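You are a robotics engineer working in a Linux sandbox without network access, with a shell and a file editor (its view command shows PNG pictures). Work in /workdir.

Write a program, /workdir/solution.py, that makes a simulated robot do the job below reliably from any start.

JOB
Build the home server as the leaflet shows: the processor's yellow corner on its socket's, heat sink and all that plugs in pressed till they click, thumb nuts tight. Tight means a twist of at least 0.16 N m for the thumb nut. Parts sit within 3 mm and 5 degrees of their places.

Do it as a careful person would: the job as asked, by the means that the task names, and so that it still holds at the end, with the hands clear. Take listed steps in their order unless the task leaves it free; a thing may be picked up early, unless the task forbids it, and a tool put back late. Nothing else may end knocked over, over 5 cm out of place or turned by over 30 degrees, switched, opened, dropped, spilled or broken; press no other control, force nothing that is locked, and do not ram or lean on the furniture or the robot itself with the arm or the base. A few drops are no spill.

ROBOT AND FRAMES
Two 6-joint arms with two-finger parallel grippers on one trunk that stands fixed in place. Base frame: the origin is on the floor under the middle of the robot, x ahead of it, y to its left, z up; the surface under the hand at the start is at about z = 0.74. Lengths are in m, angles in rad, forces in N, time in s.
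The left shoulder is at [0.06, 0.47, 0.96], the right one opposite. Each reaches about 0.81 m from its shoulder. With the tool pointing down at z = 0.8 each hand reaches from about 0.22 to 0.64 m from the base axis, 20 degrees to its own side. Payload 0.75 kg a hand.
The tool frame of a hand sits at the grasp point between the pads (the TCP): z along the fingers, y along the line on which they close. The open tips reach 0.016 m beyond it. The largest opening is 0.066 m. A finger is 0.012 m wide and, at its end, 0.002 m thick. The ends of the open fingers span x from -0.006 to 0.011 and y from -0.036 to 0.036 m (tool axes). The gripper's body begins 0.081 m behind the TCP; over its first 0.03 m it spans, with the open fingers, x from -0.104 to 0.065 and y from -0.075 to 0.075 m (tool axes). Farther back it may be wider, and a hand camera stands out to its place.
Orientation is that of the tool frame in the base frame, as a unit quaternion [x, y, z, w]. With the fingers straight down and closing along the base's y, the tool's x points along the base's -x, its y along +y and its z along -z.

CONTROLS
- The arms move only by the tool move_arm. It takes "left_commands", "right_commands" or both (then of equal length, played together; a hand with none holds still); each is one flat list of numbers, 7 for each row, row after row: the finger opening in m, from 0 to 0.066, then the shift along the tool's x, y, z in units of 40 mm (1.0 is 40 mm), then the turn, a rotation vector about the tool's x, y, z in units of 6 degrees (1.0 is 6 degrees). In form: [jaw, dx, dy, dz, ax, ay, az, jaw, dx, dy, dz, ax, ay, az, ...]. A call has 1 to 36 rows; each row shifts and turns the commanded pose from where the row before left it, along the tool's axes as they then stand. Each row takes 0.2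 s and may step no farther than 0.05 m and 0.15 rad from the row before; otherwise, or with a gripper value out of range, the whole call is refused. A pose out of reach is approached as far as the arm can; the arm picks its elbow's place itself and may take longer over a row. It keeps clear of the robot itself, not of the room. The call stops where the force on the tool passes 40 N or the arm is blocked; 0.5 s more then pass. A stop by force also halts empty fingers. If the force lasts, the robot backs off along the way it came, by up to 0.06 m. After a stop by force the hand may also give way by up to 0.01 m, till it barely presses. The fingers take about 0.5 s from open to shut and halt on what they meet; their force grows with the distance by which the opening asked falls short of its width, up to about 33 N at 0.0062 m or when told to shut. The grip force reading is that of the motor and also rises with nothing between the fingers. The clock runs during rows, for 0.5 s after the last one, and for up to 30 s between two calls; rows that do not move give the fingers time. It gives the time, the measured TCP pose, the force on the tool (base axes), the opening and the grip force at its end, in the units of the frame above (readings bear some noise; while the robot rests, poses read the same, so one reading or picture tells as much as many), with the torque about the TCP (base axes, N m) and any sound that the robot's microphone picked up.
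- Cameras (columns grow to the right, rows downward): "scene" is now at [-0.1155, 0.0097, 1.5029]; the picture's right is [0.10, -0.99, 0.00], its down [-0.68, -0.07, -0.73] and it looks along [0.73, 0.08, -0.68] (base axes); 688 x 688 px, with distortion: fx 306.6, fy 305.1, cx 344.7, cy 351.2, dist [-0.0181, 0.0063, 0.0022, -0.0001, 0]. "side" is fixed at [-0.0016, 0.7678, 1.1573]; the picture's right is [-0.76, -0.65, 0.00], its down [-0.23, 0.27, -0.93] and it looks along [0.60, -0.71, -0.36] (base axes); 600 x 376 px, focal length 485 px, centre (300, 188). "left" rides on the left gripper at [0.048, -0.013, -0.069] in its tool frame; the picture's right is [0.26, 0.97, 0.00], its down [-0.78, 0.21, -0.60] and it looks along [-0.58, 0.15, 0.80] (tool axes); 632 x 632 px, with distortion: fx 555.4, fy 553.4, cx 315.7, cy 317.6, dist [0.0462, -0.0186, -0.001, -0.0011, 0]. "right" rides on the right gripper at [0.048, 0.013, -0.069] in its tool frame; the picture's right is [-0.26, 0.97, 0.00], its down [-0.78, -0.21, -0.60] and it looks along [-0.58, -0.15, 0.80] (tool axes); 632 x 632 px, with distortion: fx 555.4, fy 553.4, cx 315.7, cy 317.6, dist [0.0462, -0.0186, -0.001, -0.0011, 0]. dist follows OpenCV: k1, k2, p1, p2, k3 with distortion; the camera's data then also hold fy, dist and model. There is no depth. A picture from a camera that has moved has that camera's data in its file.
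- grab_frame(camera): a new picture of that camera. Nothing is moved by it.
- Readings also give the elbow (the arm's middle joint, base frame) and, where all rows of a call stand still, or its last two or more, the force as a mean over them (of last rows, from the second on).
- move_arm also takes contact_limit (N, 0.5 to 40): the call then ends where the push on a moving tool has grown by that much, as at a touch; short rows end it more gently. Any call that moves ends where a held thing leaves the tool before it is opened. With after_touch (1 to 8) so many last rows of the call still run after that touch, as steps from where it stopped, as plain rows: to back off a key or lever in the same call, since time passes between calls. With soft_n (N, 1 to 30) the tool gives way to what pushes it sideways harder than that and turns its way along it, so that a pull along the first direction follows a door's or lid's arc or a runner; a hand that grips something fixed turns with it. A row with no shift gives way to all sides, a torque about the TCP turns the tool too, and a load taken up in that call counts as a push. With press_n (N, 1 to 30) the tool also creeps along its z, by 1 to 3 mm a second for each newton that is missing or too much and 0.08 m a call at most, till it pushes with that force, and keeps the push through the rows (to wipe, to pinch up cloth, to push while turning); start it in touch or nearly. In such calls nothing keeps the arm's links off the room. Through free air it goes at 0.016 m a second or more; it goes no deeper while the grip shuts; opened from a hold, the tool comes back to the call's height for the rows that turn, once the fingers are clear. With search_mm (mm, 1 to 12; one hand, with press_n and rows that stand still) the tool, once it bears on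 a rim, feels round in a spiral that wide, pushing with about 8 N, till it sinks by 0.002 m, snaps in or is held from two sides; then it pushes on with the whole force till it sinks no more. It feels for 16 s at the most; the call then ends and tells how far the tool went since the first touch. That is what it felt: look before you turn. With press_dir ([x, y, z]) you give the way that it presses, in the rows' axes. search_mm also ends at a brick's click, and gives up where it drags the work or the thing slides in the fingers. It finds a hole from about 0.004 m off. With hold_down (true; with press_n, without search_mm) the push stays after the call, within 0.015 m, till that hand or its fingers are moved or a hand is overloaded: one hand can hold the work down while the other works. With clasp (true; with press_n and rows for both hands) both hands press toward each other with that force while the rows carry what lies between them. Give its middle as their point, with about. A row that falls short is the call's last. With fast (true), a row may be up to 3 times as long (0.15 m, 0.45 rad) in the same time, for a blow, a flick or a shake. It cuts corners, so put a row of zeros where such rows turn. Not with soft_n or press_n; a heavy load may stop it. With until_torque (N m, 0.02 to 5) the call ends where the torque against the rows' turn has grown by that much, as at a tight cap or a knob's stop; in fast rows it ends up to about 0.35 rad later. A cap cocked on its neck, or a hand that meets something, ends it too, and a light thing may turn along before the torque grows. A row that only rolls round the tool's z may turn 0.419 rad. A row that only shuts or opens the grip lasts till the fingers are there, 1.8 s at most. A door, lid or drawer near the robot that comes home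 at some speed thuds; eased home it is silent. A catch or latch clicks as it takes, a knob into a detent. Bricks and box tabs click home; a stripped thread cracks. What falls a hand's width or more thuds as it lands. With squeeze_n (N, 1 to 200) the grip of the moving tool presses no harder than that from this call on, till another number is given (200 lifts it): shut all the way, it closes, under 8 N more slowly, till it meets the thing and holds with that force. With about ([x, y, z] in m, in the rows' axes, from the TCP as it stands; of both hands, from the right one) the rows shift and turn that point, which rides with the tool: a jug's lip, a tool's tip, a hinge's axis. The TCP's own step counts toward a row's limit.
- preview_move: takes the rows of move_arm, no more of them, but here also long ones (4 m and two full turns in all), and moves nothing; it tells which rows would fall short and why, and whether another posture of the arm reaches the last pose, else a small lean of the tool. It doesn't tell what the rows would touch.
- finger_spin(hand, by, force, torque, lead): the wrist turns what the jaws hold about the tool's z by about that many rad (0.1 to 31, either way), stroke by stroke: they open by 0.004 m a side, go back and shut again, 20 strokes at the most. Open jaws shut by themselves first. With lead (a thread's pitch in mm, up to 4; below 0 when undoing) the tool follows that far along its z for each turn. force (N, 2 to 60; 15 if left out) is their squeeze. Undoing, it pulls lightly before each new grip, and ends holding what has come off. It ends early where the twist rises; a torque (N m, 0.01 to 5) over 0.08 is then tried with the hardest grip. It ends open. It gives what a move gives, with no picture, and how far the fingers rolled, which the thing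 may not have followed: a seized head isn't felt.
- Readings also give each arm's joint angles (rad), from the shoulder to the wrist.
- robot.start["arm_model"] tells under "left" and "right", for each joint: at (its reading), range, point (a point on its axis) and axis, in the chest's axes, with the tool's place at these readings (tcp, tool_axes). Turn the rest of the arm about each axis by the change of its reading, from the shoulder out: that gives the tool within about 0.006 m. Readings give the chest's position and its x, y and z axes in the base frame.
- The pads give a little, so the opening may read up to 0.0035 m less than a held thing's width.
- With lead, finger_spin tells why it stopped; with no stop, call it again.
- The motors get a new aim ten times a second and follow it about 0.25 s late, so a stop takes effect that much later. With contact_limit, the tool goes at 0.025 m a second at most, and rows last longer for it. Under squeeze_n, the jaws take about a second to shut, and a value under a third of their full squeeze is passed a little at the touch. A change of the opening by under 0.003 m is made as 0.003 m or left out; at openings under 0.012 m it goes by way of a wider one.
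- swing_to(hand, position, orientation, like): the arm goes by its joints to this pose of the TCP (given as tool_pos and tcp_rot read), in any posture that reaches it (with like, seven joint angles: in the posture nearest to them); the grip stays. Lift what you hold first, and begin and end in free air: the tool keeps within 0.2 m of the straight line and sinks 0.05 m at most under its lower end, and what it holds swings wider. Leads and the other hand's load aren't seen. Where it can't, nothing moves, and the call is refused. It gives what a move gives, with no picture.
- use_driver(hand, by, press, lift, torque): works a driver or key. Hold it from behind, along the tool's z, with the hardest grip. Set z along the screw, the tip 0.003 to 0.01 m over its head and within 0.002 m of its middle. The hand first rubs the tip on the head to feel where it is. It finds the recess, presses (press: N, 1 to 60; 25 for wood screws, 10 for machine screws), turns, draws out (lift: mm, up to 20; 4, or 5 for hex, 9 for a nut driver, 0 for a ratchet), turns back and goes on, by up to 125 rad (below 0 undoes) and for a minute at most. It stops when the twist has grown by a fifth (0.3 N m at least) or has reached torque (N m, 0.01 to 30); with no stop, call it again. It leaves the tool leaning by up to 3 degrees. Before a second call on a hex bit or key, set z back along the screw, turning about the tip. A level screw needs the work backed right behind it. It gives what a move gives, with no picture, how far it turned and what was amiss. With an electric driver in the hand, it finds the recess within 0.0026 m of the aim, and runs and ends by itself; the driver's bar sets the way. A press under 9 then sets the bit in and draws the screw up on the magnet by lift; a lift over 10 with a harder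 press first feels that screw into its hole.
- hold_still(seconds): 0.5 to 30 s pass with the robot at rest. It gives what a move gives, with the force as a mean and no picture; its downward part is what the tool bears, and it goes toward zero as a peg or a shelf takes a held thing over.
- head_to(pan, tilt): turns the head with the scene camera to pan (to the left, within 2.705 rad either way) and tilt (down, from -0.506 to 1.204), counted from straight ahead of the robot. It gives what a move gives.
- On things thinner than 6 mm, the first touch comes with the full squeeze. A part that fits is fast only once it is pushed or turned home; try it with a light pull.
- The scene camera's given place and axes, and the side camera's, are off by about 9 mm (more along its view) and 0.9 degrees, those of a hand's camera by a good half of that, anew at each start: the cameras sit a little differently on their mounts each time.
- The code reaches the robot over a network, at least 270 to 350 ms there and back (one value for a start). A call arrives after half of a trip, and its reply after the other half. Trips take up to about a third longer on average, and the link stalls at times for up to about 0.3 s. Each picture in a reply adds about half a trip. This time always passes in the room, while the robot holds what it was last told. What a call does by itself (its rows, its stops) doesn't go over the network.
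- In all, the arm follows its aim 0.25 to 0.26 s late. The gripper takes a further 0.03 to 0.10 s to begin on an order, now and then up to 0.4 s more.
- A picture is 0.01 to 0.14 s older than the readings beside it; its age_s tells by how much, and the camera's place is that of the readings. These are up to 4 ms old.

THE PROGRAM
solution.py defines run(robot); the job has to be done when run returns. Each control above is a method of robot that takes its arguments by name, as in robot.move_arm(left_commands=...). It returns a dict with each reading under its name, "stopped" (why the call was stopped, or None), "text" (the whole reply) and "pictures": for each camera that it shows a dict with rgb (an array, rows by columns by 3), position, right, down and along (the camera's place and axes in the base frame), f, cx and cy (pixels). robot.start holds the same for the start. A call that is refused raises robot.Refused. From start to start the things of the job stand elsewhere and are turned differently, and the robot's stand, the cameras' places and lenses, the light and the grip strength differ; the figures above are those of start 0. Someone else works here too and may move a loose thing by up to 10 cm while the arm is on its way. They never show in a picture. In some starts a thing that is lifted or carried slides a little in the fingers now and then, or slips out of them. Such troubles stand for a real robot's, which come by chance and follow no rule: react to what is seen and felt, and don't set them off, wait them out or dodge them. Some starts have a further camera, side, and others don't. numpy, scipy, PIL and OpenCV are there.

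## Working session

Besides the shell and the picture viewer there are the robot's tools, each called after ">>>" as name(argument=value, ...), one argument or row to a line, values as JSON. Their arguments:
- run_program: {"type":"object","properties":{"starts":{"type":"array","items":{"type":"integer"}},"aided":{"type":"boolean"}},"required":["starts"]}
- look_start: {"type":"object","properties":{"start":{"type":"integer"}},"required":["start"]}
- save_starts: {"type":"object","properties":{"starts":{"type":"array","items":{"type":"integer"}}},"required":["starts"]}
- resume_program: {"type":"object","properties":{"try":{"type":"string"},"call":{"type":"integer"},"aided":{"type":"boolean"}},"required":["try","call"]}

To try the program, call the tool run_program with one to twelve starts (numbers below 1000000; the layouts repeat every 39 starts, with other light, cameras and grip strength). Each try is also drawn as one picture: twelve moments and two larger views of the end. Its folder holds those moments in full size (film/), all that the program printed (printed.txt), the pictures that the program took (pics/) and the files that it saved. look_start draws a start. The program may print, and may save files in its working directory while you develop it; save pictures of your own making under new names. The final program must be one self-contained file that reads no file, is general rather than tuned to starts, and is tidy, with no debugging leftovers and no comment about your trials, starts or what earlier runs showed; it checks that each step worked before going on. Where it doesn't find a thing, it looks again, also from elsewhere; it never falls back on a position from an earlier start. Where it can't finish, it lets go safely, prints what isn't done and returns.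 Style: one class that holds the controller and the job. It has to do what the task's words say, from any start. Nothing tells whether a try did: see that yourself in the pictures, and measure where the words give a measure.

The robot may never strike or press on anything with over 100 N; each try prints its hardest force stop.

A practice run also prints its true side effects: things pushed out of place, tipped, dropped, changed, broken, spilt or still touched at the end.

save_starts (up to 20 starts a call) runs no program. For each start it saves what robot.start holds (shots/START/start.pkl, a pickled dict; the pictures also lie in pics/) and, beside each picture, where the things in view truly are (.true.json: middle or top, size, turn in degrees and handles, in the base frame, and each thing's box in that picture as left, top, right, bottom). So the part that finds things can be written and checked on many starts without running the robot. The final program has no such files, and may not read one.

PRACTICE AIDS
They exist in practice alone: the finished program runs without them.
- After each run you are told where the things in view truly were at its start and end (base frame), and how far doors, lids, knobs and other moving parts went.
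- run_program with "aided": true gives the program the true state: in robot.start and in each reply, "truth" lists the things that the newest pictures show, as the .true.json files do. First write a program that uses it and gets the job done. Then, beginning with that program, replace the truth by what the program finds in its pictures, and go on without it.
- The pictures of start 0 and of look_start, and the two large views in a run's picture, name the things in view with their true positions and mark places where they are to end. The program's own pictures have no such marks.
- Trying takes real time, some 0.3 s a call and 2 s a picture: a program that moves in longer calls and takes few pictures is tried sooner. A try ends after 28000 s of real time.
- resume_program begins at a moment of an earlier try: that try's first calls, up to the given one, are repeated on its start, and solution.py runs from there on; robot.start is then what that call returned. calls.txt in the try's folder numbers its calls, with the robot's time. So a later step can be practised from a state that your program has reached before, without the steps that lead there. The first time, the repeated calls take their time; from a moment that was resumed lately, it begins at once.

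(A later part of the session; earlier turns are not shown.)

```bash
cd /workdir; cat src/30_models.py src/40_vision.py
```

```text
# ---------------------------------------------------------------- the things' shapes (mm; X right, Y away, Z up)

TABLE, WOOD, HOLDER = (135, 150, 155), (190, 165, 115), (170, 145, 100)
BLACK, GREY, GOLD, GLASS = (42, 44, 46), (75, 75, 80), (190, 150, 50), (140, 135, 108)
SHINY = (np.nan,) * 3
SIGNS = (-1, 1)
POSTS = [(-102, 82), (102, 82), (-102, -82), (102, -82)]
SOCKET = (-52, -40)


def block(x, y, z, colour, trust=1.0, is_round=False):
    return {"low": np.array([min(x), min(y), min(z)], float), "high": np.array([max(x), max(y), max(z)], float),
            "colour": colour, "trust": trust, "round": is_round}


def slab(x, y, half_x, half_y, z, colour, trust=1.0):
    return block((x - half_x, x + half_x), (y - half_y, y + half_y), z, colour, trust)


def rod(x, y, radius, z, colour, trust=1.0):
    return block((x - radius, x + radius), (y - radius, y + radius), z, colour, trust, True)


def moved(blocks, by):
    return [{**b, "low": b["low"] + by, "high": b["high"] + by} for b in blocks]


def guides(x, y, half_x, half_y, depth, wall, z, colour, trust=1.0):
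    """The two U-shaped guides that take a card's ends."""
    blocks = []
    for end in SIGNS:
        outer = y + end * half_y
        blocks.append(block((x - half_x, x + half_x), (outer, outer - end * wall), z, colour, trust))
        blocks += [block((x + s * half_x, x + s * (half_x - wall)), (outer, outer - end * depth), z, colour, trust)
                   for s in SIGNS]
    return blocks


def card(thick, long, tall, tongue, colour, tray, slot, mouth):
    half = long / 2
    blocks = [slab(0, 0, thick / 2, half, (5.8, tall), colour), block((-0.9, 0.9), tongue, (0, 5.8), GOLD, 0.4),
              block((-thick / 2 - 0.1, thick / 2 + 0.1), (-half - 0.1, 8.5 - half), (tall - 8.5, tall + 0.1), GREY)]
    return {"kind": "card", "blocks": blocks, "size": (thick, long, tall), "on": "parts tray",
            "home": (*tray, 5), "seat": (*slot, 16.5), "mouth": mouth, "entry": mouth - 21.5}


def tube(number):
    return {"kind": "tube", "size": (14, 14, 118), "on": "cover tray", "home": (-90 + 60 * number, 108, 4),
            "blocks": [rod(0, 0, 7.1, (0, 118), (60, 60, 62)), rod(0, 0, 3.4, (117, 118.05), (10, 10, 10))],
            "seat": (*POSTS[number], 8), "entry": 132}


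def nut(number):
    return {"kind": "nut", "size": (24, 24, 14), "on": "parts tray",
            "home": (25 + 60 * (number % 2), -60 - 55 * (number // 2), 4),
            "blocks": [rod(0, 0, 12.1, (0, 13.8), (170, 135, 35)), rod(0, 0, 3, (13, 13.85), (50, 38, 8))],
            "seat": (*POSTS[number], 130), "entry": 10}


PARTS = {
    "processor": {
        "kind": "processor", "size": (36, 36, 4), "on": "parts tray", "home": (85, 5, 16), "seat": (*SOCKET, 21),
        "entry": 3, "blocks": [slab(0, 0, 18, 18, (0, 4), (150, 155, 160))]},
    "heat sink": {
        "kind": "heat sink", "size": (50, 50, 30), "on": "parts tray", "home": (-70, -95, 4), "seat": (*SOCKET, 26),
        "entry": 11,
        "blocks": [slab(0, 0, 25, 25, (0, 29.5), (140, 70, 28)), slab(0, 0, 38, 7, (0, 4), (170, 90, 40))]},
    "first memory module": card(5, 68, 35, (-29, 29), (110, 70, 150), (-95, 5), (8, -40), 32),
    "second memory module": card(5, 68, 35, (-29, 29), (110, 70, 150), (-55, 5), (35, -40), 32),
    "controller card": card(5, 62, 65, (-26, -4), (205, 208, 200), (25, 5), (72, 41), 36),
    "network card": card(5, 62, 60, (-26, -4), (55, 140, 140), (-15, 5), (64, -40), 36),
    "boot stick": {
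        "kind": "stick", "size": (8, 18, 41), "on": "parts tray", "home": (85, 100, 4.5), "seat": (-76, 41, 16.5),
        "entry": 7.5,
        "blocks": [slab(0, 0, 3.9, 8.9, (8, 41), (215, 120, 55)), slab(0, 0, 1.5, 4.3, (0, 8), SHINY, 0.4)]},
    "grey drive": card(7, 70, 105, (-29, 4), (165, 168, 172), (-55, 100), (39, 41), 52),
    "blue drive": card(7, 70, 105, (-29, 4), (70, 100, 185), (25, 100), (11, 41), 52),
    "yellow drive": card(7, 70, 105, (-29, 4), (215, 185, 55), (-95, 100), (-17, 41), 52),
    "red drive": card(7, 70, 105, (-29, 4), (190, 70, 70), (-15, 100), (-45, 41), 52),
    **{f"spacer tube {k + 1}": tube(k) for k in range(4)},
    "clear cover": {
        "kind": "cover", "size": (230, 190, 26), "on": "cover tray", "home": (0, -40, 18), "seat": (0, 0, 126),
        "entry": 14,
        "blocks": [slab(0, 0, 115, 95, (3.7, 4), GLASS), slab(0, 0, 34, 6.4, (4, 26), SHINY),
                   *(rod(x, y, 3.9, (3, 4.05), SHINY) for x, y in POSTS)]},
    **{f"thumb nut {k + 1}": nut(k) for k in range(4)},
}
CARDS = [part for part in PARTS.values() if part["kind"] == "card"]


def chassis_blocks():
    x, y = SOCKET
    blocks = [slab(0, 0, 115, 95, (0, 8), GREY), slab(0, 0, 93, 83, (14, 16.1), (60, 135, 90)),
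              slab(x, y, 21.5, 21.5, (16, 21), GREY), slab(-76, 41, 4.6, 7.6, (16, 24.2), SHINY, 0.5)]
    blocks += [rod(*post, 2.9, (8, 140), SHINY, 0.6) for post in POSTS]
    blocks += [rod(x + s * 32, y, 2, (16, 37), SHINY, 0.5) for s in SIGNS]
    for s, t in itertools.product(SIGNS, SIGNS):
        blocks += [block((x + s * 21.5, x + s * a), (y + t * 21.5, y + t * b), (21, 24), GREY)
                   for a, b in ((19.4, 11), (11, 19.4))]
    for part in CARDS:
        (thick, long, _), (x, y, _) = part["size"], part["seat"]
        blocks += guides(x, y, thick / 2 + 3.3, long / 2 + 3.35, 7, 2, (16, part["mouth"]), BLACK)
        blocks.append(slab(x, y, thick / 2 + 0.3, long / 2 + 1, (16, 22), BLACK))
    return blocks


def tray_blocks():
    return [slab(0, 0, 128, 148, (0, 4), WOOD, 0),
            *(slab(s * 128.25, 0, 1.75, 144, (0, 12), WOOD, 0.5) for s in SIGNS),
            *(slab(0, s * 148.25, 124, 1.75, (0, 12), WOOD, 0.5) for s in SIGNS)]


def holder_blocks():
    blocks = [slab(85, 5, 14, 14, (4, 16), HOLDER, 0.2), slab(85, 100, 7, 11, (4, 12), HOLDER, 0.2)]
    for part in CARDS:
        (thick, long, _), (x, y, _) = part["size"], part["home"]
        blocks += guides(x, y, thick / 2 + 5, long / 2 + 5, 10, 4.6, (4, 23.7), HOLDER, 0.5)
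    return blocks


SHAPES = {"chassis": chassis_blocks(), "parts tray": tray_blocks() + holder_blocks(),
          "cover tray": tray_blocks() + [slab(0, -40 + s * 50, 100, 5, (4, 18), WOOD, 0.3) for s in SIGNS],
          **{name: part["blocks"] for name, part in PARTS.items()}}

# A finger's sections, from the tip back: z, x from, x to, and how far its two faces lie outside the opening.
FINGER = np.array([(16, -0.2, 7.8, 0, 1.8), (-36, -26, 18.5, 4, 24), (-42, -28, 24, 4.5, 25),
                   (-47, -29, 27, 5, 25), (-52, -29, 28, 5.5, 25), (-57, -25, 24, 6, 25)])


def hand_blocks(side, gap):
    """The gripper, its two cameras and the wrist in the tool's frame, with the fingers gap (m) apart."""
    blocks = [block((-29, 23), (-75, 75), (-75, -96), GREY, 0), block((-35, 33), (-75, 75), (-96, -101), GREY, 0),
              slab(44, -16 if side == "left" else 16, 23, 17, (-70, -95), GREY, 0),
              block((-108, -30), (-22, 22), (-96, -136), GREY, 0), slab(-3, 0, 33, 30, (-101, -230), GREY, 0)]
    for front, back in itertools.pairwise((16, 11, 5, -3, -12, -24, -40, -75)):
        low, high, _, thick = (np.interp(-max(back, -52), -FINGER[:, 0], column) for column in FINGER[:, 1:].T)
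        blocks += [block((low, high), (s * gap / MM / 2, s * (gap / MM / 2 + thick)), (front, back), GREY, 0)
                   for s in SIGNS]
    return blocks


def bounds(blocks):
    return np.array([b["low"] for b in blocks]) * MM, np.array([b["high"] for b in blocks]) * MM


def skin(blocks, spacing=6.0):
    """Points on the blocks' sides and tops."""
    points = []
    for b in blocks:
        counts = np.maximum(np.ceil((b["high"] - b["low"]) / spacing).astype(int), 1) + 1
        share = np.stack(np.meshgrid(*(np.linspace(0, 1, n) for n in counts)), -1).reshape(-1, 3)
        share = share[(share[:, :2] % 1 == 0).any(1) | (share[:, 2] == 1)]
        if b["round"]:
            away = share[:, :2] - 0.5
            share[:, :2] = 0.5 + away * np.minimum(1, 0.5 / np.maximum(np.linalg.norm(away, axis=1), 1e-6))[:, None]
        points.append(b["low"] + share * (b["high"] - b["low"]))
    points = np.concatenate(points)
    return points[np.unique(np.round(points / 2), axis=0, return_index=True)[1]] * MM


def room_around(boxes, pose, points, far=0.03):
    """How far (up to far) the points are from the boxes and the boxes' corners from the table; negative inside."""
    low, high = boxes
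    lowest = pose[2, 3] + np.minimum(low * pose[2, :3], high * pose[2, :3]).sum(1).min()
    near = carry(inv(pose), points[points[:, 2] > lowest - far]).astype(np.float32)
    near = near[((near > low.min(0) - far) & (near < high.max(0) + far)).all(1)][:, None]
    if not len(near):
        return min(far, lowest - TABLE_Z)
    outside = np.maximum(low.astype(np.float32) - near, near - high.astype(np.float32))
    distance = np.sqrt((np.maximum(outside, 0) ** 2).sum(2)) + np.minimum(outside.max(2), 0)
    return min(far, lowest - TABLE_Z, float(distance.min()))


def grip_at(point, heading, tilt):
    """The tool's pose with the middle of its tips' ends at point (mm), leaning by tilt towards heading (degrees)."""
    axes = rot("z", heading * DEG) @ rot("y", -tilt * DEG) @ DOWN
    return frame((np.array(point, float) - axes @ (3, 0, 16)) * MM, axes)


def grips_of(name):
    """The ways to hold a part: the tool's pose in its frame, the width between the pads, and a cost."""
    kind, (across, long, tall) = PARTS[name]["kind"], PARTS[name]["size"]
    grips = []
    if kind == "card":
        depth = 17 if tall < 40 else 22
        for heading, tilt, along in itertools.product((90, -90), range(0, 41, 8), (-12, -6, 0, 6, 12)):
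            ahead = along + np.sign(heading) * depth / 2 * np.tan(tilt * DEG)
            grips.append((grip_at((0, ahead, tall - depth), heading, tilt), across, tilt / 60 + abs(along) / 50))
    elif kind in ("processor", "heat sink", "stick"):
        low = {"processor": 0.0, "heat sink": 12, "stick": 24}[kind]
        for heading, tilt in itertools.product((0, 90, 180, 270), range(0, 25, 6)):
            width = across if heading % 180 else long
            grips.append((grip_at((0, 0, low + 4 * np.sin(tilt * DEG)), heading, tilt), width, tilt / 60))
    return [(pose, width * MM, cost) for pose, width, cost in grips]


# ---------------------------------------------------------------- seeing

def camera_pose(pic):
    u, _, vt = np.linalg.svd(np.c_[pic["right"], pic["down"], pic["along"]])
    return frame(pic["position"], u @ vt)


def pixels(pic, points):
    """Where points, given in the camera's frame, show in its picture."""
    depth = np.maximum(points[..., 2], 1e-3)
    x, y = np.clip(points[..., 0] / depth, -2, 2), np.clip(points[..., 1] / depth, -2, 2)
    k1, k2, p1, p2, k3 = pic.get("dist", np.zeros(5))
    r2 = np.minimum(x * x + y * y, 2.5)
    gain = 1 + r2 * (k1 + r2 * (k2 + r2 * k3))
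    u = x * gain + 2 * p1 * x * y + p2 * (r2 + 2 * x * x)
    v = y * gain + p1 * (r2 + 2 * y * y) + 2 * p2 * x * y
    return np.stack([pic["f"] * u + pic["cx"], pic.get("fy", pic["f"]) * v + pic["cy"]], -1)


def sight_lines(pic, uv):
    lens = np.array([[pic["f"], 0, pic["cx"]], [0, pic.get("fy", pic["f"]), pic["cy"]], [0, 0, 1]])
    flat = cv2.undistortPoints(np.asarray(uv, float).reshape(-1, 1, 2), lens,
                               np.asarray(pic.get("dist", np.zeros(5)), float)).reshape(-1, 2)
    return np.c_[flat, np.ones(len(flat))]


def finger_mask(pic, eye, gap):
    """Is 1 where the fingers show in a hand's picture; eye is the camera's pose in the tool's frame."""
    mask = np.zeros(pic["rgb"].shape[:2], np.uint8)
    for sign, sections in itertools.product(SIGNS, (FINGER[:2], FINGER[1:])):
        corners = [(x, sign * (gap / MM / 2 + t), z) for z, *sizes in sections for x in sizes[:2] for t in sizes[2:]]
        corners = carry(inv(eye), np.array(corners) * MM)
        share = np.linspace(0, 1, 9)[:, None, None, None]
        points = (corners[:, None] * share + corners * (1 - share)).reshape(-1, 3)
        points = points[points[:, 2] > 0.003]
        cv2.fillConvexPoly(mask, cv2.convexHull(pixels(pic, points).astype(np.int32)), 1)
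    return mask


def solid(blocks, spacing=2.5):
    """A rigid model of boxes and upright rods, with points along the edges that are to be matched."""
    low, high = bounds(blocks)
    model = {"low": low, "high": high, "round": np.array([b["round"] for b in blocks]),
             "colour": np.array([b["colour"] for b in blocks], float),
             "trust": np.array([b["trust"] for b in blocks], float), "spacing": spacing}
    size = (model["high"] - model["low"]) / MM
    which, share, along = [], [], []
    for k in np.flatnonzero(model["trust"] > 0):
        if model["round"][k]:
            count = max(10, int(np.pi * size[k, 0] / spacing))
            a = np.arange(count) * 2 * np.pi / count
            for level in (0, 1):
                which.append(np.full(count, k))
                share.append(np.c_[0.5 + 0.5 * np.cos(a), 0.5 + 0.5 * np.sin(a), np.full(count, level)])
                along.append(np.c_[-np.sin(a), np.cos(a), np.zeros(count)])
            continue
        for axis in range(3):
            count = int(size[k, axis] / spacing / (1 + size[k, axis] / 150) + 0.4)
            for corner in ((0, 0), (0, 1), (1, 0), (1, 1)) if count else ():
                row = np.insert(np.tile(np.array(corner, float), (count, 1)), axis,
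                                (np.arange(count) + 0.5) / count, 1)
                which.append(np.full(count, k))
                share.append(row)
                along.append(np.tile(np.eye(3)[axis], (count, 1)))
    model["edges"] = [np.concatenate(part) for part in (which, share, along)] if which else None
    return model


def trace(scene, lines):
    """Depth and colour of what the sight lines meet first; scene lists (model, its pose in the camera)."""
    depth = np.full(len(lines), np.inf)
    colour = np.tile(np.array(TABLE, float), (len(lines), 1))
    for model, pose in scene:
        eye = inv(pose)[:3, 3].astype(np.float32)
        way = (lines @ pose[:3, :3]).astype(np.float32)
        way[np.abs(way) < 1e-7] = 1e-7
        ends = (np.stack([model["low"].min(0), model["high"].max(0)])[:, None] - eye) / way
        some = np.flatnonzero(ends.min(0).max(1) < ends.max(0).min(1))
        if not len(some):
            continue
        way = way[some]
        low, high = (model["low"] - eye).astype(np.float32), (model["high"] - eye).astype(np.float32)
        enter, leave = [], []
        for axis in range(3):
            a, b = low[:, axis] / way[:, axis, None], high[:, axis] / way[:, axis, None]
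            enter.append(np.minimum(a, b))
            leave.append(np.maximum(a, b))
        side_in, side_out = np.maximum(enter[0], enter[1]), np.minimum(leave[0], leave[1])
        rods = model["round"]
        if rods.any():
            middle, radius = (low[rods, :2] + high[rods, :2]) / 2, (high[rods, 0] - low[rods, 0]) / 2
            square = (way[:, :2] ** 2).sum(1)[:, None]
            miss = way[:, :1] * middle[:, 1] - way[:, 1:2] * middle[:, 0]
            room = radius ** 2 * square - miss ** 2
            half, nearest = np.sqrt(np.maximum(room, 0)) / square, way[:, :2] @ middle.T / square
            side_in[:, rods], side_out[:, rods] = np.where(room > 0, nearest - half, np.inf), nearest + half
        first = np.maximum(side_in, enter[2])
        first[(first >= np.minimum(side_out, leave[2])) | (first < 0.005)] = np.inf
        k = first.argmin(1)
        rows = np.arange(len(k))
        front = first[rows, k] < depth[some]
        from_above = (enter[2][rows, k] >= side_in[rows, k]) & (way[:, 2] < 0)
        depth[some[front]] = first[rows, k][front]
        colour[some[front]] = (model["colour"][k] * np.where(from_above, 1.0, 0.62)[:, None])[front]
    return depth, colour


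def outline(pic, model, pose, others=(), most=900):
    """The model's edge points that should show, each with its normal and the colour step across it."""
    which, share, along = model["edges"]
    eye = inv(pose)[:3, 3]
    for k in np.flatnonzero(model["round"] & (model["trust"] > 0)):
        size = model["high"][k] - model["low"][k]
        count = int(size[2] / MM / model["spacing"] / 1.5)
        away = eye[:2] - (model["low"][k, :2] + size[:2] / 2)
        if count and norm(away) > size[0]:
            for side in (-1, 1):
                a = np.arctan2(away[1], away[0]) + side * np.arccos(size[0] / 2 / norm(away))
                rim = np.tile([0.5 + 0.5 * np.cos(a), 0.5 + 0.5 * np.sin(a)], (count, 1))
                which = np.r_[which, np.full(count, k)]
                share = np.r_[share, np.c_[rim, (np.arange(count) + 0.5) / count]]
                along = np.r_[along, np.tile([0.0, 0.0, 1.0], (count, 1))]
    points = model["low"][which] + share * (model["high"] - model["low"])[which]
    seen = carry(pose, points)
    uv = pixels(pic, seen)
    height, width = pic["rgb"].shape[:2]
    keep = (seen[:, 2] > 0.02) & (uv > 4).all(1) & (uv[:, 0] < width - 5) & (uv[:, 1] < height - 5)
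    if "hidden" in pic:
        at = np.clip(uv.astype(int), 0, [width - 1, height - 1])
        keep &= pic["hidden"][at[:, 1], at[:, 0]] == 0
    keep = np.flatnonzero(keep)
    if len(keep) > 3 * most:
        keep = keep[np.random.default_rng(0).permutation(len(keep))[:3 * most]]
    which, share, points, seen, uv = which[keep], share[keep], points[keep], seen[keep], uv[keep]
    step = pixels(pic, seen + 1e-4 * along[keep] @ pose[:3, :3].T) - uv
    normal = np.c_[step[:, 1], -step[:, 0]] / np.maximum(np.linalg.norm(step, axis=1), 1e-9)[:, None]
    line, aside = seen / seen[:, 2:], np.c_[normal / pic["f"], np.zeros(len(uv))]
    scene = [(model, pose), *others]
    depth, colour = trace(scene, np.r_[line - 1.3 * aside, line + 1.3 * aside])
    depth, colour = depth.reshape(2, -1), colour.reshape(2, -1, 3)
    gap = (depth - seen[:, 2]) / seen[:, 2]
    change = colour[1] - colour[0]
    shiny = np.isnan(change[:, 0])
    strength = np.where(shiny, 60, np.linalg.norm(np.nan_to_num(change), axis=1))
    free = trace(scene, line)[0] > seen[:, 2] * 0.994
    good = np.flatnonzero(free & (gap.min(0) > -0.03) & (np.abs(gap).min(0) < 0.05) & (strength > 15))
    return {"points": points[good], "normal": normal[good], "uv": uv[good], "which": which[good],
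            "share": share[good], "shiny": shiny[good],
            "change": np.nan_to_num(change[good]) / strength[good, None],
            "weight": model["trust"][which[good]] * np.minimum(strength[good] / 60, 1) * np.where(share[good, 2] == 1, 1, 0.5)}


def smooth(pic, blur):
    """The picture, blurred and brought to a common brightness."""
    key = ("smooth", blur)
    if key not in pic:
        image = cv2.GaussianBlur(pic["rgb"].astype(np.float32), (0, 0), blur)
        pic[key] = image * (170 / max(float(np.percentile(image[::8, ::8], 92)), 40))
    return pic[key]


def edge_response(steps, edges):
    """How well colour steps (edges by places by 3) agree with those that the model expects."""
    size = np.linalg.norm(steps, axis=-1)
    agree = (steps * edges["change"][:, None]).sum(-1)
    agree = agree - 0.4 * np.sqrt(np.maximum(size ** 2 - agree ** 2, 0))
    return np.maximum(np.where(edges["shiny"][:, None], 0.8 * size, agree), 0)


def candidates(pic, edges, reach, blur):
    """Offsets along each normal at which the picture has a fitting edge, and their worth (0 to 1)."""
    ticks = np.arange(-reach - 2, reach + 3, dtype=np.float32)
    at = (edges["uv"][:, None] + ticks[None, :, None] * edges["normal"][:, None]).astype(np.float32)
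    tangent = (edges["normal"][:, None, ::-1] * [1, -1]).astype(np.float32)
    image = smooth(pic, blur)
    values = sum(cv2.remap(image, at + k * tangent, None, cv2.INTER_LINEAR, borderMode=cv2.BORDER_REPLICATE)
                 for k in (-1.5, 0, 1.5)) / 3
    response = edge_response((values[:, 2:] - values[:, :-2]) / 2, edges)
    before, here, after = response[:, :-2], response[:, 1:-1], response[:, 2:]
    peak = (here > before) & (here >= after)
    offset = ticks[2:-2] + np.where(peak, (after - before) / np.maximum(4 * here - 2 * before - 2 * after, 1e-6), 0)
    return offset, peak * here ** 2 / (here ** 2 + (4.0 / max(blur, 1)) ** 2)


def pixel_rates(pic, pose, edges):
    """How far each edge point moves along its normal for a small twist of the model in its own frame."""
    seen = carry(pose, edges["points"])
    n = edges["normal"] * pic["f"] / seen[:, 2:]
    push = np.c_[n, -(n * seen[:, :2]).sum(1) / seen[:, 2]] @ pose[:3, :3]
    return np.c_[push, np.cross(edges["points"], push)]


def fit(pic, model, pose, doubt, others=(), reaches=(8, 4, 2)):
    """Draws a model onto the picture's edges from a guess whose errors have the covariance doubt.

    Gives the pose in the camera, the information that the picture holds on it, and the share of edges found."""
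    guess, belief = pose, np.linalg.inv(doubt)
    found = {"pose": pose, "info": np.zeros((6, 6)), "share": 0.0, "count": 0}
    for reach in reaches:
        edges = outline(pic, model, pose, others)
        if len(edges["uv"]) < 8:
            return found
        offset, worth = candidates(pic, edges, reach + 1, 0.8 if reach < 6 else 1.3)
        rates = pixel_rates(pic, pose, edges)
        drift, move = untwist(inv(guess) @ pose), np.zeros(6)
        for spread in np.geomspace(max(reach / 2, 0.7), max(reach / 6, 0.6), 6):
            near = worth * np.exp(-0.5 * ((offset - (rates @ move)[:, None]) / spread) ** 2)
            total = near.sum(1)
            aim = (near * offset).sum(1) / np.maximum(total, 1e-9)
            weight = edges["weight"] * total / (total + 0.25) / (1.5 * spread) ** 2
            info = rates.T @ (weight[:, None] * rates)
            move = np.linalg.solve(info + belief, rates.T @ (weight * aim) - belief @ drift)
        pose = pose @ twist(move)
        hit = (worth * (np.abs(offset - (rates @ move)[:, None]) < 1.2)).max(1)
        found = {"pose": pose, "info": info, "count": float(hit @ edges["weight"]), "edges": edges, "hit": hit,
                 "share": float(hit @ edges["weight"] / edges["weight"].sum())}
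    return found


def gradients(pic, blur):
    key = ("gradients", blur)
    if key not in pic:
        image = smooth(pic, blur)
        pic[key] = np.stack([cv2.Sobel(image, -1, *order, ksize=3) / 8 for order in ((1, 0), (0, 1))], 2)
    return pic[key]


def agreement(pic, edges, uv, blur):
    """The share of edges found with the edge points put at uv (edges by guesses by 2), for each guess."""
    height, width = pic["rgb"].shape[:2]
    at = np.clip(np.rint(uv).astype(np.int32), 0, [width - 1, height - 1])
    both = gradients(pic, blur)[at[..., 1], at[..., 0]]
    normal = edges["normal"].astype(np.float32)[:, None, :, None]
    across = both[:, :, 0] * normal[:, :, 0] + both[:, :, 1] * normal[:, :, 1]
    lengthwise = both[:, :, 0] * normal[:, :, 1] - both[:, :, 1] * normal[:, :, 0]
    response = np.maximum(edge_response(across, edges) - 0.7 * np.linalg.norm(lengthwise, axis=-1), 0)
    return edges["weight"] @ (response / (response + 8.0 / blur)) / edges["weight"].sum()


def seek(pic, model, pose, doubt, others=(), tries=2500, keep=3):
    """Like fit, for a guess that may be many pixels off: tries poses drawn from the doubt and fits the best."""
    edges = outline(pic, model, pose, others)
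    if len(edges["uv"]) < 8:
        return fit(pic, model, pose, doubt, others)
    random = np.random.default_rng(1)
    few = random.permutation(len(edges["uv"]))[:140]
    edges = {key: value[few] for key, value in edges.items()}
    root = np.linalg.cholesky(doubt)
    base = pixels(pic, carry(pose, edges["points"]))
    rates = np.stack([pixels(pic, carry(pose @ twist(0.05 * column), edges["points"])) - base
                      for column in root.T], 1) / 0.05
    spread = np.sqrt((rates ** 2).sum(1).mean())
    if spread < 2.5:
        return fit(pic, model, pose, doubt, others)
    draws, shrink = random.standard_normal((tries, 6)) * 1.15, 1.0
    draws[0] = 0
    for blur in [b for b in (6.0, 3.5) if b < spread / 2.5] + [2.0]:
        score = agreement(pic, edges, base[:, None] + np.einsum("gk,ekc->egc", draws, rates), blur)
        best = draws[np.argsort(0.002 * (draws ** 2).sum(1) - score)[:25]]
        shrink = min(shrink * 0.6, 1.5 * blur / spread)
        draws = np.repeat(best, tries // 50, 0) + shrink * random.standard_normal((25 * (tries // 50), 6))
        draws[:25] = best
    starts = []
    for draw in best:
        if len(starts) < keep and all(np.abs(np.einsum("k,ekc->ec", draw - s, rates)).mean() > 2.5 for s in starts):
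            starts.append(draw)
    fits = [fit(pic, model, pose @ twist(root @ draw), doubt, others, (8, 3)) for draw in starts]
    winner = max(fits, key=lambda found: found["share"])
    return fit(pic, model, winner["pose"], doubt, others, (3, 2))
```

```bash
cd /workdir; cat src/50_class.py
```

```text
# ---------------------------------------------------------------- the controller and the job

STIFFNESS = np.array([43.0, 265.0, 227.0, 78.0, 37.0, 10.4])
SAG = np.array([0.0, -0.012, -0.006, 0.0, -0.008, 0.0])
SLACK = np.array([0.008, 0.022, 0.016, 0.004, 0.0, 0.008])
STICKY = np.array([True] * 3 + [False] * 3)
FICKLE = np.array([0.002, 0.004, 0.004])
STEADY = np.array([0.0006, 0.0008, 0.001, 0.002, 0.002, 0.002])
OPEN = 0.066


class Trouble(Exception):
    """A step did not work out."""


class ServerBuilder:
    """Keeps a joint estimate of the arms' errors and of all the things' poses, and does the job by it."""

    def __init__(self, robot):
        self.robot = robot
        start = robot.start
        self.chain = {side: chain_of(start["arm_model"][side], np.array(start["chest position"])) for side in SIDES}
        self.angles, self.gap, self.force = {}, {}, {}
        self.note(start)
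        self.trend = {side: np.zeros(6) for side in SIDES}
        self.slack = {side: SLACK.copy() for side in SIDES}
        self.sag = {side: SAG.copy() for side in SIDES}
        self.asked = dict(self.angles)
        self.aim = {side: self.angles[side] + SAG for side in SIDES}
        self.jaw = {side: OPEN for side in SIDES}
        self.held = {side: None for side in SIDES}
        self.mounts = {side: [inv(self.tool_read(side)) @ camera_pose(start["pictures"][side])] for side in SIDES}
        names = [f"{side} {what}" for side in SIDES for what in ("joints", "play", "camera")]
        names += ["scene camera", *SHAPES]
        self.index = {name: slice(6 * k, 6 * k + 6) for k, name in enumerate(names)}
        self.cov = np.zeros((6 * len(names), 6 * len(names)))
        self.value, self.parent = {}, {}
        for side in SIDES:
            self.believe(f"{side} joints", np.zeros(6), np.eye(6) * (1.8 * DEG) ** 2)
            self.believe(f"{side} play", np.zeros(6), np.eye(6) * 0.0006 ** 2)
            self.believe(f"{side} camera", self.mounts[side][0], spread_of((5, 5, 5, 0.6, 0.6, 0.6)), side)
        self.nested, self.fitted = set(), set()
        self.cache = {}
        self.heard = ""

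    # ------------------------------------------------------------ what is known

    def believe(self, name, value, doubt, parent=None):
        """Starts anew on one entry of the estimate."""
        at = self.index[name]
        self.value[name], self.parent[name] = value, parent
        self.cov[at, :] = self.cov[:, at] = 0
        self.cov[at, at] = doubt

    def loosen(self, name, doubt):
        self.cov[self.index[name], self.index[name]] += doubt

    def true_angles(self, side):
        return self.angles[side] + self.value[f"{side} joints"] + self.value[f"{side} play"]

    def tool_read(self, side):
        return forward(self.chain[side], self.angles[side])

    def where(self, name):
        """The pose of a hand, a camera or a thing in the base frame."""
        if name is None:
            return np.eye(4)
        if name in SIDES:
            return forward(self.chain[name], self.true_angles(name))
        return self.where(self.parent[name]) @ self.value[name]

    def rates(self, name):
        """How that pose twists, in its own frame, with the estimate's errors."""
        rates = np.zeros((6, len(self.cov)))
        if name in SIDES:
            own = np.kron(np.eye(2), self.where(name)[:3, :3].T) @ jacobian(self.chain[name], self.true_angles(name))
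            rates[:, self.index[f"{name} joints"]] = rates[:, self.index[f"{name} play"]] = own
        elif name is not None:
            rates = adjoint(inv(self.value[name])) @ self.rates(self.parent[name])
            rates[:, self.index[name]] += np.eye(6)
        return rates

    def relative(self, name, base):
        pose = inv(self.where(base)) @ self.where(name)
        return pose, self.rates(name) - adjoint(inv(pose)) @ self.rates(base)

    def rests_on(self, name, parent, doubt):
        """Notes that a thing, where it now is, has passed to another support."""
        pose, rates = self.relative(name, parent)
        at, shared = self.index[name], rates @ self.cov
        self.cov[at, :], self.cov[:, at] = shared, shared.T
        self.cov[at, at] = shared @ rates.T + doubt
        self.value[name], self.parent[name] = pose, parent
        self.nested.discard(name)

    def things(self):
        return [name for name in SHAPES if name in self.value]

    def model(self, name):
        """A thing's edge model, with the parts that sit in their places on it."""
        riders = tuple((part, part in self.fitted) for part in PARTS
                       if part in self.nested and self.parent[part] == name)
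        if (name, riders) not in self.cache:
            blocks = list(SHAPES[name])
            for part, fitted in riders:
                blocks += moved(SHAPES[part], PARTS[part]["seat" if fitted else "home"])
            self.cache[name, riders] = solid(blocks, 1.2 if name in PARTS else 2.5)
        return self.cache[name, riders]

    def obstacles(self, ignore=()):
        """Points on all the things that stand about."""
        clouds = []
        for name in self.things():
            if name not in ignore and self.parent[name] not in SIDES:
                if name not in self.cache:
                    self.cache[name] = skin(SHAPES[name])
                clouds.append(carry(self.where(name), self.cache[name]))
        return np.concatenate(clouds) if clouds else np.zeros((0, 3))

    # ------------------------------------------------------------ looking

    def look(self, camera):
        pic = dict(self.robot.grab_frame(camera=camera)["pictures"][camera])
        pic["camera"] = f"{camera} camera"
        if camera == "scene":
            self.believe("scene camera", camera_pose(pic), spread_of((7, 7, 12, 0.8, 0.8, 0.8)))
            return pic
        self.mounts[camera].append(inv(self.tool_read(camera)) @ camera_pose(pic))
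        first = self.mounts[camera][0]
        mount = first @ twist(np.median([untwist(inv(first) @ other) for other in self.mounts[camera]], 0))
        self.angles[camera] = self.refined(camera, (camera_pose(pic) @ inv(mount))[:3, 3])
        blur = self.cov[self.index[pic["camera"]], self.index[pic["camera"]]][:3, :3].trace() ** 0.5
        size = 2 * int(7 + 3 * blur / MM) + 1
        pic["hidden"] = cv2.dilate(finger_mask(pic, self.value[pic["camera"]], self.gap[camera]),
                                   cv2.getStructuringElement(cv2.MORPH_ELLIPSE, (size, size)))
        return pic

    def surroundings(self, pic, name):
        """The models of all else that may hide a thing or stand behind it, with their poses in the camera."""
        camera = inv(self.where(pic["camera"]))
        others = [(self.model(other), camera @ self.where(other)) for other in self.things()
                  if other != name and other not in self.nested and other != "clear cover"]
        if name in self.nested:
            self.nested.remove(name)
            others = self.surroundings(pic, name)
            self.nested.add(name)
            return others
        return others + [(solid(hand_blocks(side, self.gap[side])), camera @ self.where(side))
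                         for side in SIDES if pic["camera"] != f"{side} camera"]

    def match(self, pic, name, extra=0.0):
        """Fits a thing's model to a picture, starting from the estimate; extra widens the search."""
        pose, rates = self.relative(name, pic["camera"])
        to_thing = adjoint(inv(pose))
        noise = to_thing @ spread_of((0.12, 0.12, 0.2, 0.03, 0.03, 0.03)) @ to_thing.T + spread_of((0.1,) * 3 + (0.03,) * 3)
        doubt = rates @ self.cov @ rates.T + noise + extra
        found = seek(pic, self.model(name), pose, doubt, self.surroundings(pic, name))
        return {**found, "name": name, "extra": extra, "doubt": doubt, "rates": rates,
                "move": untwist(inv(pose) @ found["pose"])}

    def accept(self, found):
        """Takes a fit into the estimate."""
        self.loosen(found["name"], found["extra"])
        belief = np.linalg.inv(found["doubt"])
        gain = self.cov @ found["rates"].T @ belief
        left = np.linalg.inv(belief + found["info"])
        self.cov -= gain @ (found["doubt"] - left) @ gain.T
        self.cov = (self.cov + self.cov.T) / 2
        step = gain @ found["move"]
        for name, value in self.value.items():
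            part = step[self.index[name]]
            self.value[name] = value @ twist(part) if value.ndim == 2 else value + part

    def see(self, pic, name, widths=(0.0,), least=0.4):
        """Looks for a thing near where it is thought to be, ever more widely; tells whether it was there."""
        for extra in widths:
            found = self.match(pic, name, extra)
            if found["share"] >= least and found["count"] >= 12:
                self.accept(found)
                return True
        return False

    # ------------------------------------------------------------ moving

    def refined(self, side, place):
        """The joint readings, which are coarse, mended to agree with the tool's place as read."""
        rates = jacobian(self.chain[side], self.angles[side])[:3]
        miss = place - self.tool_read(side)[:3, 3]
        return self.angles[side] + rates.T @ np.linalg.solve(rates @ rates.T + 0.04 ** 2 * np.eye(3), miss)

    def note(self, reply):
        for side in SIDES:
            self.angles[side] = np.array(reply[f"{side}_joint angles"])[JOINTS]
            self.angles[side] = self.refined(side, np.array(reply[f"{side}_tool_pos"]))
            self.gap[side] = reply[f"{side}_finger_gap"]
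            self.force[side] = np.array(reply[f"{side}_force"])

    def call(self, control, **arguments):
        before = dict(self.angles)
        reply = getattr(self.robot, control)(**arguments)
        self.note(reply)
        self.heard += str(reply.get("heard") or "")
        for side in SIDES:
            travel = norm(self.angles[side] - before[side])
            self.believe(f"{side} play", np.zeros(6), np.eye(6) * 0.0006 ** 2)
            self.loosen(f"{side} joints", np.eye(6) * min(travel, 1.0) * 0.0003 ** 2)
        return reply

    def solve(self, side, pose):
        """The readings at which the tool truly is at pose, or None."""
        angles = inverse(self.chain[side], pose)
        return None if angles is None else angles - self.value[f"{side} joints"]

    def play(self, aims, step=0.035, still=1, **options):
        """Leads the arms' commands through lists of joint angles, in rows of at most step (m)."""
        tracks = {side: [self.aim[side]] for side in aims}
        for stage in zip(*aims.values()):
            count = 1
            for side, aim in zip(aims, stage):
                span = tracks[side][-1] + np.linspace(0, 1, 4)[:, None] * (aim - tracks[side][-1])
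                moves = [apart(b, a) for a, b in itertools.pairwise(forward(self.chain[side], q) for q in span)]
                longest = max(max(norm(move[:3]) / step, norm(move[3:]) / min(0.125, 6 * step)) for move in moves)
                count = max(count, int(3 * longest) + 1)
            for side, aim in zip(aims, stage):
                tracks[side] += list(np.linspace(tracks[side][-1], aim, count + 1)[1:])
        rows = {}
        for side, track in tracks.items():
            track += track[-1:] * still
            poses = [forward(self.chain[side], angles) for angles in track]
            rows[side] = [np.r_[self.jaw[side], untwist(inv(a) @ b) / ([0.04] * 3 + [6 * DEG] * 3)]
                          for a, b in itertools.pairwise(poses)]
        total = len(rows[side])
        for first in range(0, total, 36):
            reply = self.call("move_arm", **options, **{f"{side}_commands": np.ravel(part[first:first + 36]).tolist()
                                                        for side, part in rows.items()})
            for side, track in tracks.items():
                self.aim[side] = track[min(first + 36, total)]
                if reply["stopped"]:
                    self.aim[side] = self.angles[side] + self.sag[side]
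            if reply["stopped"]:
                break
        return reply

    def lead(self, side, angles):
        """By how much the commands must run ahead of the joints; the shoulder rubs more as the arm reaches out."""
        reach = norm((forward(self.chain[side], angles)[:3, 3] - self.chain[side]["point"][1])[:2])
        return self.trend[side] * self.slack[side] / 2 * [1, 0.25 + reach / 0.6, 1, 1, 1, 1]

    def aims_for(self, side, postures):
        """Commands that bring the joints to these readings in turn, in spite of their friction."""
        aims, last = [], np.where(STICKY, self.angles[side], self.asked[side])
        for posture in postures:
            moving = np.abs(posture - last) > STEADY
            self.trend[side] = np.where(moving, np.sign(posture - last), self.trend[side])
            last = np.where(moving | ~STICKY, posture, last)
            aims.append(last + self.sag[side] + self.lead(side, last))
        self.asked[side] = last
        return aims

    def drive(self, postures, free=True, **options):
        """Moves the arms through lists of readings; moves that end free of any touch teach sag and friction."""
        before, trends = dict(self.angles), dict(self.trend)
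        reply = self.play({side: self.aims_for(side, path) for side, path in postures.items()}, **options)
        for side in postures if free and not reply["stopped"] else ():
            near = norm(self.asked[side] - before[side]) < 0.15
            beyond = (self.angles[side] - self.asked[side]) * self.trend[side]
            turned = near & STICKY & (trends[side] * self.trend[side] < 0)
            self.slack[side] = np.clip(self.slack[side] - 0.6 * turned * beyond, 0, 2.2 * SLACK)
            sag = self.aim[side] - self.angles[side] - self.lead(side, self.angles[side])
            self.sag[side] = self.sag[side] + np.where(STICKY, 1, 0.4 if near else 0.8) * (sag - self.sag[side])
        return reply

    def learn_friction(self, side):
        """Rocks the big joints to and fro in free air."""
        posture = self.angles[side]
        for way in (1, -1, 1, -1):
            self.drive({side: [posture - way * 0.012 * STICKY]}, still=2)

    def straight(self, side, goal, start=None):
        """The readings along a straight line to goal, or None."""
        start = self.where(side) if start is None else start
        count = int(max(norm(apart(goal, start)[:3]) / 0.012, norm(apart(goal, start)[3:]) / 0.1)) + 1
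        path = [self.solve(side, between(start, goal, k / count)) for k in range(1, count + 1)]
        return None if any(angles is None for angles in path) else path

    def glide(self, side, goal, step=0.015, **options):
        path = self.straight(side, goal)
        if path is None:
            raise Trouble(f"the {side} hand cannot reach that far")
        return self.drive({side: path}, step=step, **options)

    def posture_for(self, side, goal, point, height=1.0 * MM):
        """Readings that put a point of the tool at its place in the pose goal, sparing the joints that stick."""
        scale = np.array([0.5 * MM, 0.5 * MM, height, 0.9 * DEG, 0.9 * DEG, 0.5 * DEG])
        tool = self.where(side)
        miss = apart(goal @ frame(point), tool @ frame(point)) / scale
        rates = adjoint(frame(-tool[:3, :3] @ point)) @ jacobian(self.chain[side], self.true_angles(side))
        rates /= scale[:, None]
        options = []
        for big in itertools.product((0, 1), repeat=3):
            used = rates * np.r_[big, 1, 1, 1]
            step = np.linalg.solve(used.T @ used + 30 * np.eye(6), used.T @ miss)
            risk = big * FICKLE * np.where(step[:3] * self.trend[side][:3] > 0, 0.35, 1)
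            options.append((norm(miss - rates @ step) ** 2 + ((rates[:, :3] * risk) ** 2).sum(), step))
        return self.angles[side] + min(options, key=lambda option: option[0])[1]

    def settle(self, side, goal, point=(0, 0, 0), within=1.0 * MM, height=1.5 * MM, tries=4):
        """Brings a point of the tool to its place in the pose goal, in free air."""
        for _ in range(tries):
            miss = apart(goal @ frame(point), self.where(side) @ frame(point))
            if norm(miss[:2]) < within and abs(miss[2]) < height and norm(miss[3:]) < 1.3 * DEG:
                return
            self.drive({side: [self.posture_for(side, goal, point, height)]}, step=0.012, still=2)

    def bear(self, side, goal, point, forces, **options):
        """Leads the tool to goal and has its point push with each force in turn, by winding up the joints."""
        aim = self.aims_for(side, [self.posture_for(side, goal, point)])[0]
        rates = jacobian(self.chain[side], self.true_angles(side))
        aims = [aim + rates.T @ np.r_[force, np.cross(goal[:3, :3] @ point, force)] / STIFFNESS for force in forces]
        return self.play({side: aims}, **{"step": 0.012, "still": 2, **options})

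    def relax(self, side):
        """Takes the load off a hand where it is."""
        self.trend[side], self.asked[side] = np.zeros(6), self.angles[side]
        self.play({side: [self.angles[side] + self.sag[side]]}, step=0.02)

    def set_jaw(self, side, opening, **options):
        self.jaw[side] = float(np.clip(opening, 0, OPEN))
        return self.call("move_arm", **{f"{side}_commands": [self.jaw[side], 0, 0, 0, 0, 0, 0]}, **options)

    def clearance(self, side, points, gap=None):
        """A function that gives the room round the hand and what it holds, at a pose of the tool."""
        hand = bounds(hand_blocks(side, max(self.gap[side], self.jaw[side]) if gap is None else gap))
        load = self.held[side]
        if load is None:
            return lambda pose: room_around(hand, pose, points)
        boxes, grasp = bounds(SHAPES[load]), self.value[load]
        return lambda pose: min(room_around(hand, pose, points), room_around(boxes, pose @ grasp, points))

    def lifted(self, side, pose, height):
        """Readings that raise the tool from pose to height, drawing it towards its shoulder where they must."""
        inward = self.chain[side]["point"][1] - pose[:3, 3]
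        inward *= [1, 1, 0] / np.hypot(*inward[:2])
        path, drawn = [], 0.0
        for rise in np.arange(height - pose[2, 3], 0, -0.03)[::-1]:
            while drawn < 0.2:
                angles = self.solve(side, shifted(pose, UP * rise + inward * drawn))
                if angles is not None:
                    path.append(angles)
                    break
                drawn += 0.005
        return path

    def travel(self, side, goal):
        """Takes the tool to a pose in free air, over whatever stands in between."""
        end = self.solve(side, goal)
        if end is None:
            raise Trouble(f"the {side} hand cannot reach that far")
        other = SIDES[1 - SIDES.index(side)]
        points = np.r_[self.obstacles(), carry(self.where(other), skin(hand_blocks(other, OPEN), 15))]
        room, start = self.clearance(side, points), self.where(side)
        needed = room(start), room(goal)
        routes = []
        for height in (0, *np.arange(min(start[2, 3], goal[2, 3]) + 0.03, TABLE_Z + 0.4, 0.03)):
            up, down = self.lifted(side, start, height), self.lifted(side, goal, height)[::-1]
            route = up + up[-1:] + down[:1] + down + [end]
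            worst = 0.0
            for a, b in itertools.pairwise([self.angles[side], *route]):
                for angles in np.linspace(a, b, int(np.abs((b - a) * [1, 1, 1, 0.5, 0.5, 0.25]).max() / 0.025) + 2)[1:]:
                    pose = forward(self.chain[side], angles + self.value[f"{side} joints"])
                    wanted = min(0.028, *(least - 0.003 + 0.4 * norm(apart(pose, near) * [1, 1, 0, 0.1, 0.1, 0.1])
                                          for least, near in zip(needed, (start, goal))))
                    worst = max(worst, (wanted - room(pose)) / max(wanted, 0.01))
            routes.append((worst + 0.002 * len(routes), route))
            if worst < 0.1:
                break
        self.risk, route = min(routes, key=lambda option: option[0])
        last = route[-2] if len(route) > 1 else self.angles[side]
        route.insert(-1, end + (last - end) * min(1, 0.03 / max(norm(last - end), 1e-6)))
        reply = self.drive({side: route}, step=0.025 if self.held[side] else 0.04, still=2)
        if reply["stopped"]:
            raise Trouble(f"the {side} hand was stopped on its way")

    def view_of(self, side, target, distance, heading, tilt):
        """The tool's pose at which its camera has target in the clear upper part of its picture."""
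        axes = rot("z", heading) @ rot("y", -tilt) @ DOWN
        eye = self.value[f"{side} camera"]
        return frame(target - axes @ carry(eye, np.array([0, -0.28, 0.96]) * distance), axes)

    def vantage(self, side, target, distance, heading=None, tilt=0.0):
        """Takes a hand to where its camera sees target, as nearly from the asked direction as it can."""
        away = target - self.chain[side]["point"][1]
        heading = np.arctan2(away[1], away[0]) if heading is None else heading
        room = self.clearance(side, self.obstacles())
        ways = itertools.product(np.arange(-180, 180, 15) * DEG, np.arange(-10, 51, 10) * DEG, (1, 1.2, 1.45))
        for turn, lean, farther in sorted(ways, key=lambda w: abs(w[0]) + 2 * abs(w[1] - tilt) + 2 * w[2]):
            pose = self.view_of(side, target, distance * farther, heading + turn, lean)
            angles = self.solve(side, pose)
            if angles is not None and ease_of(self.chain[side], angles) > 0.15 and room(pose) >= 0.03:
                self.travel(side, pose)
                return True
        return False
```

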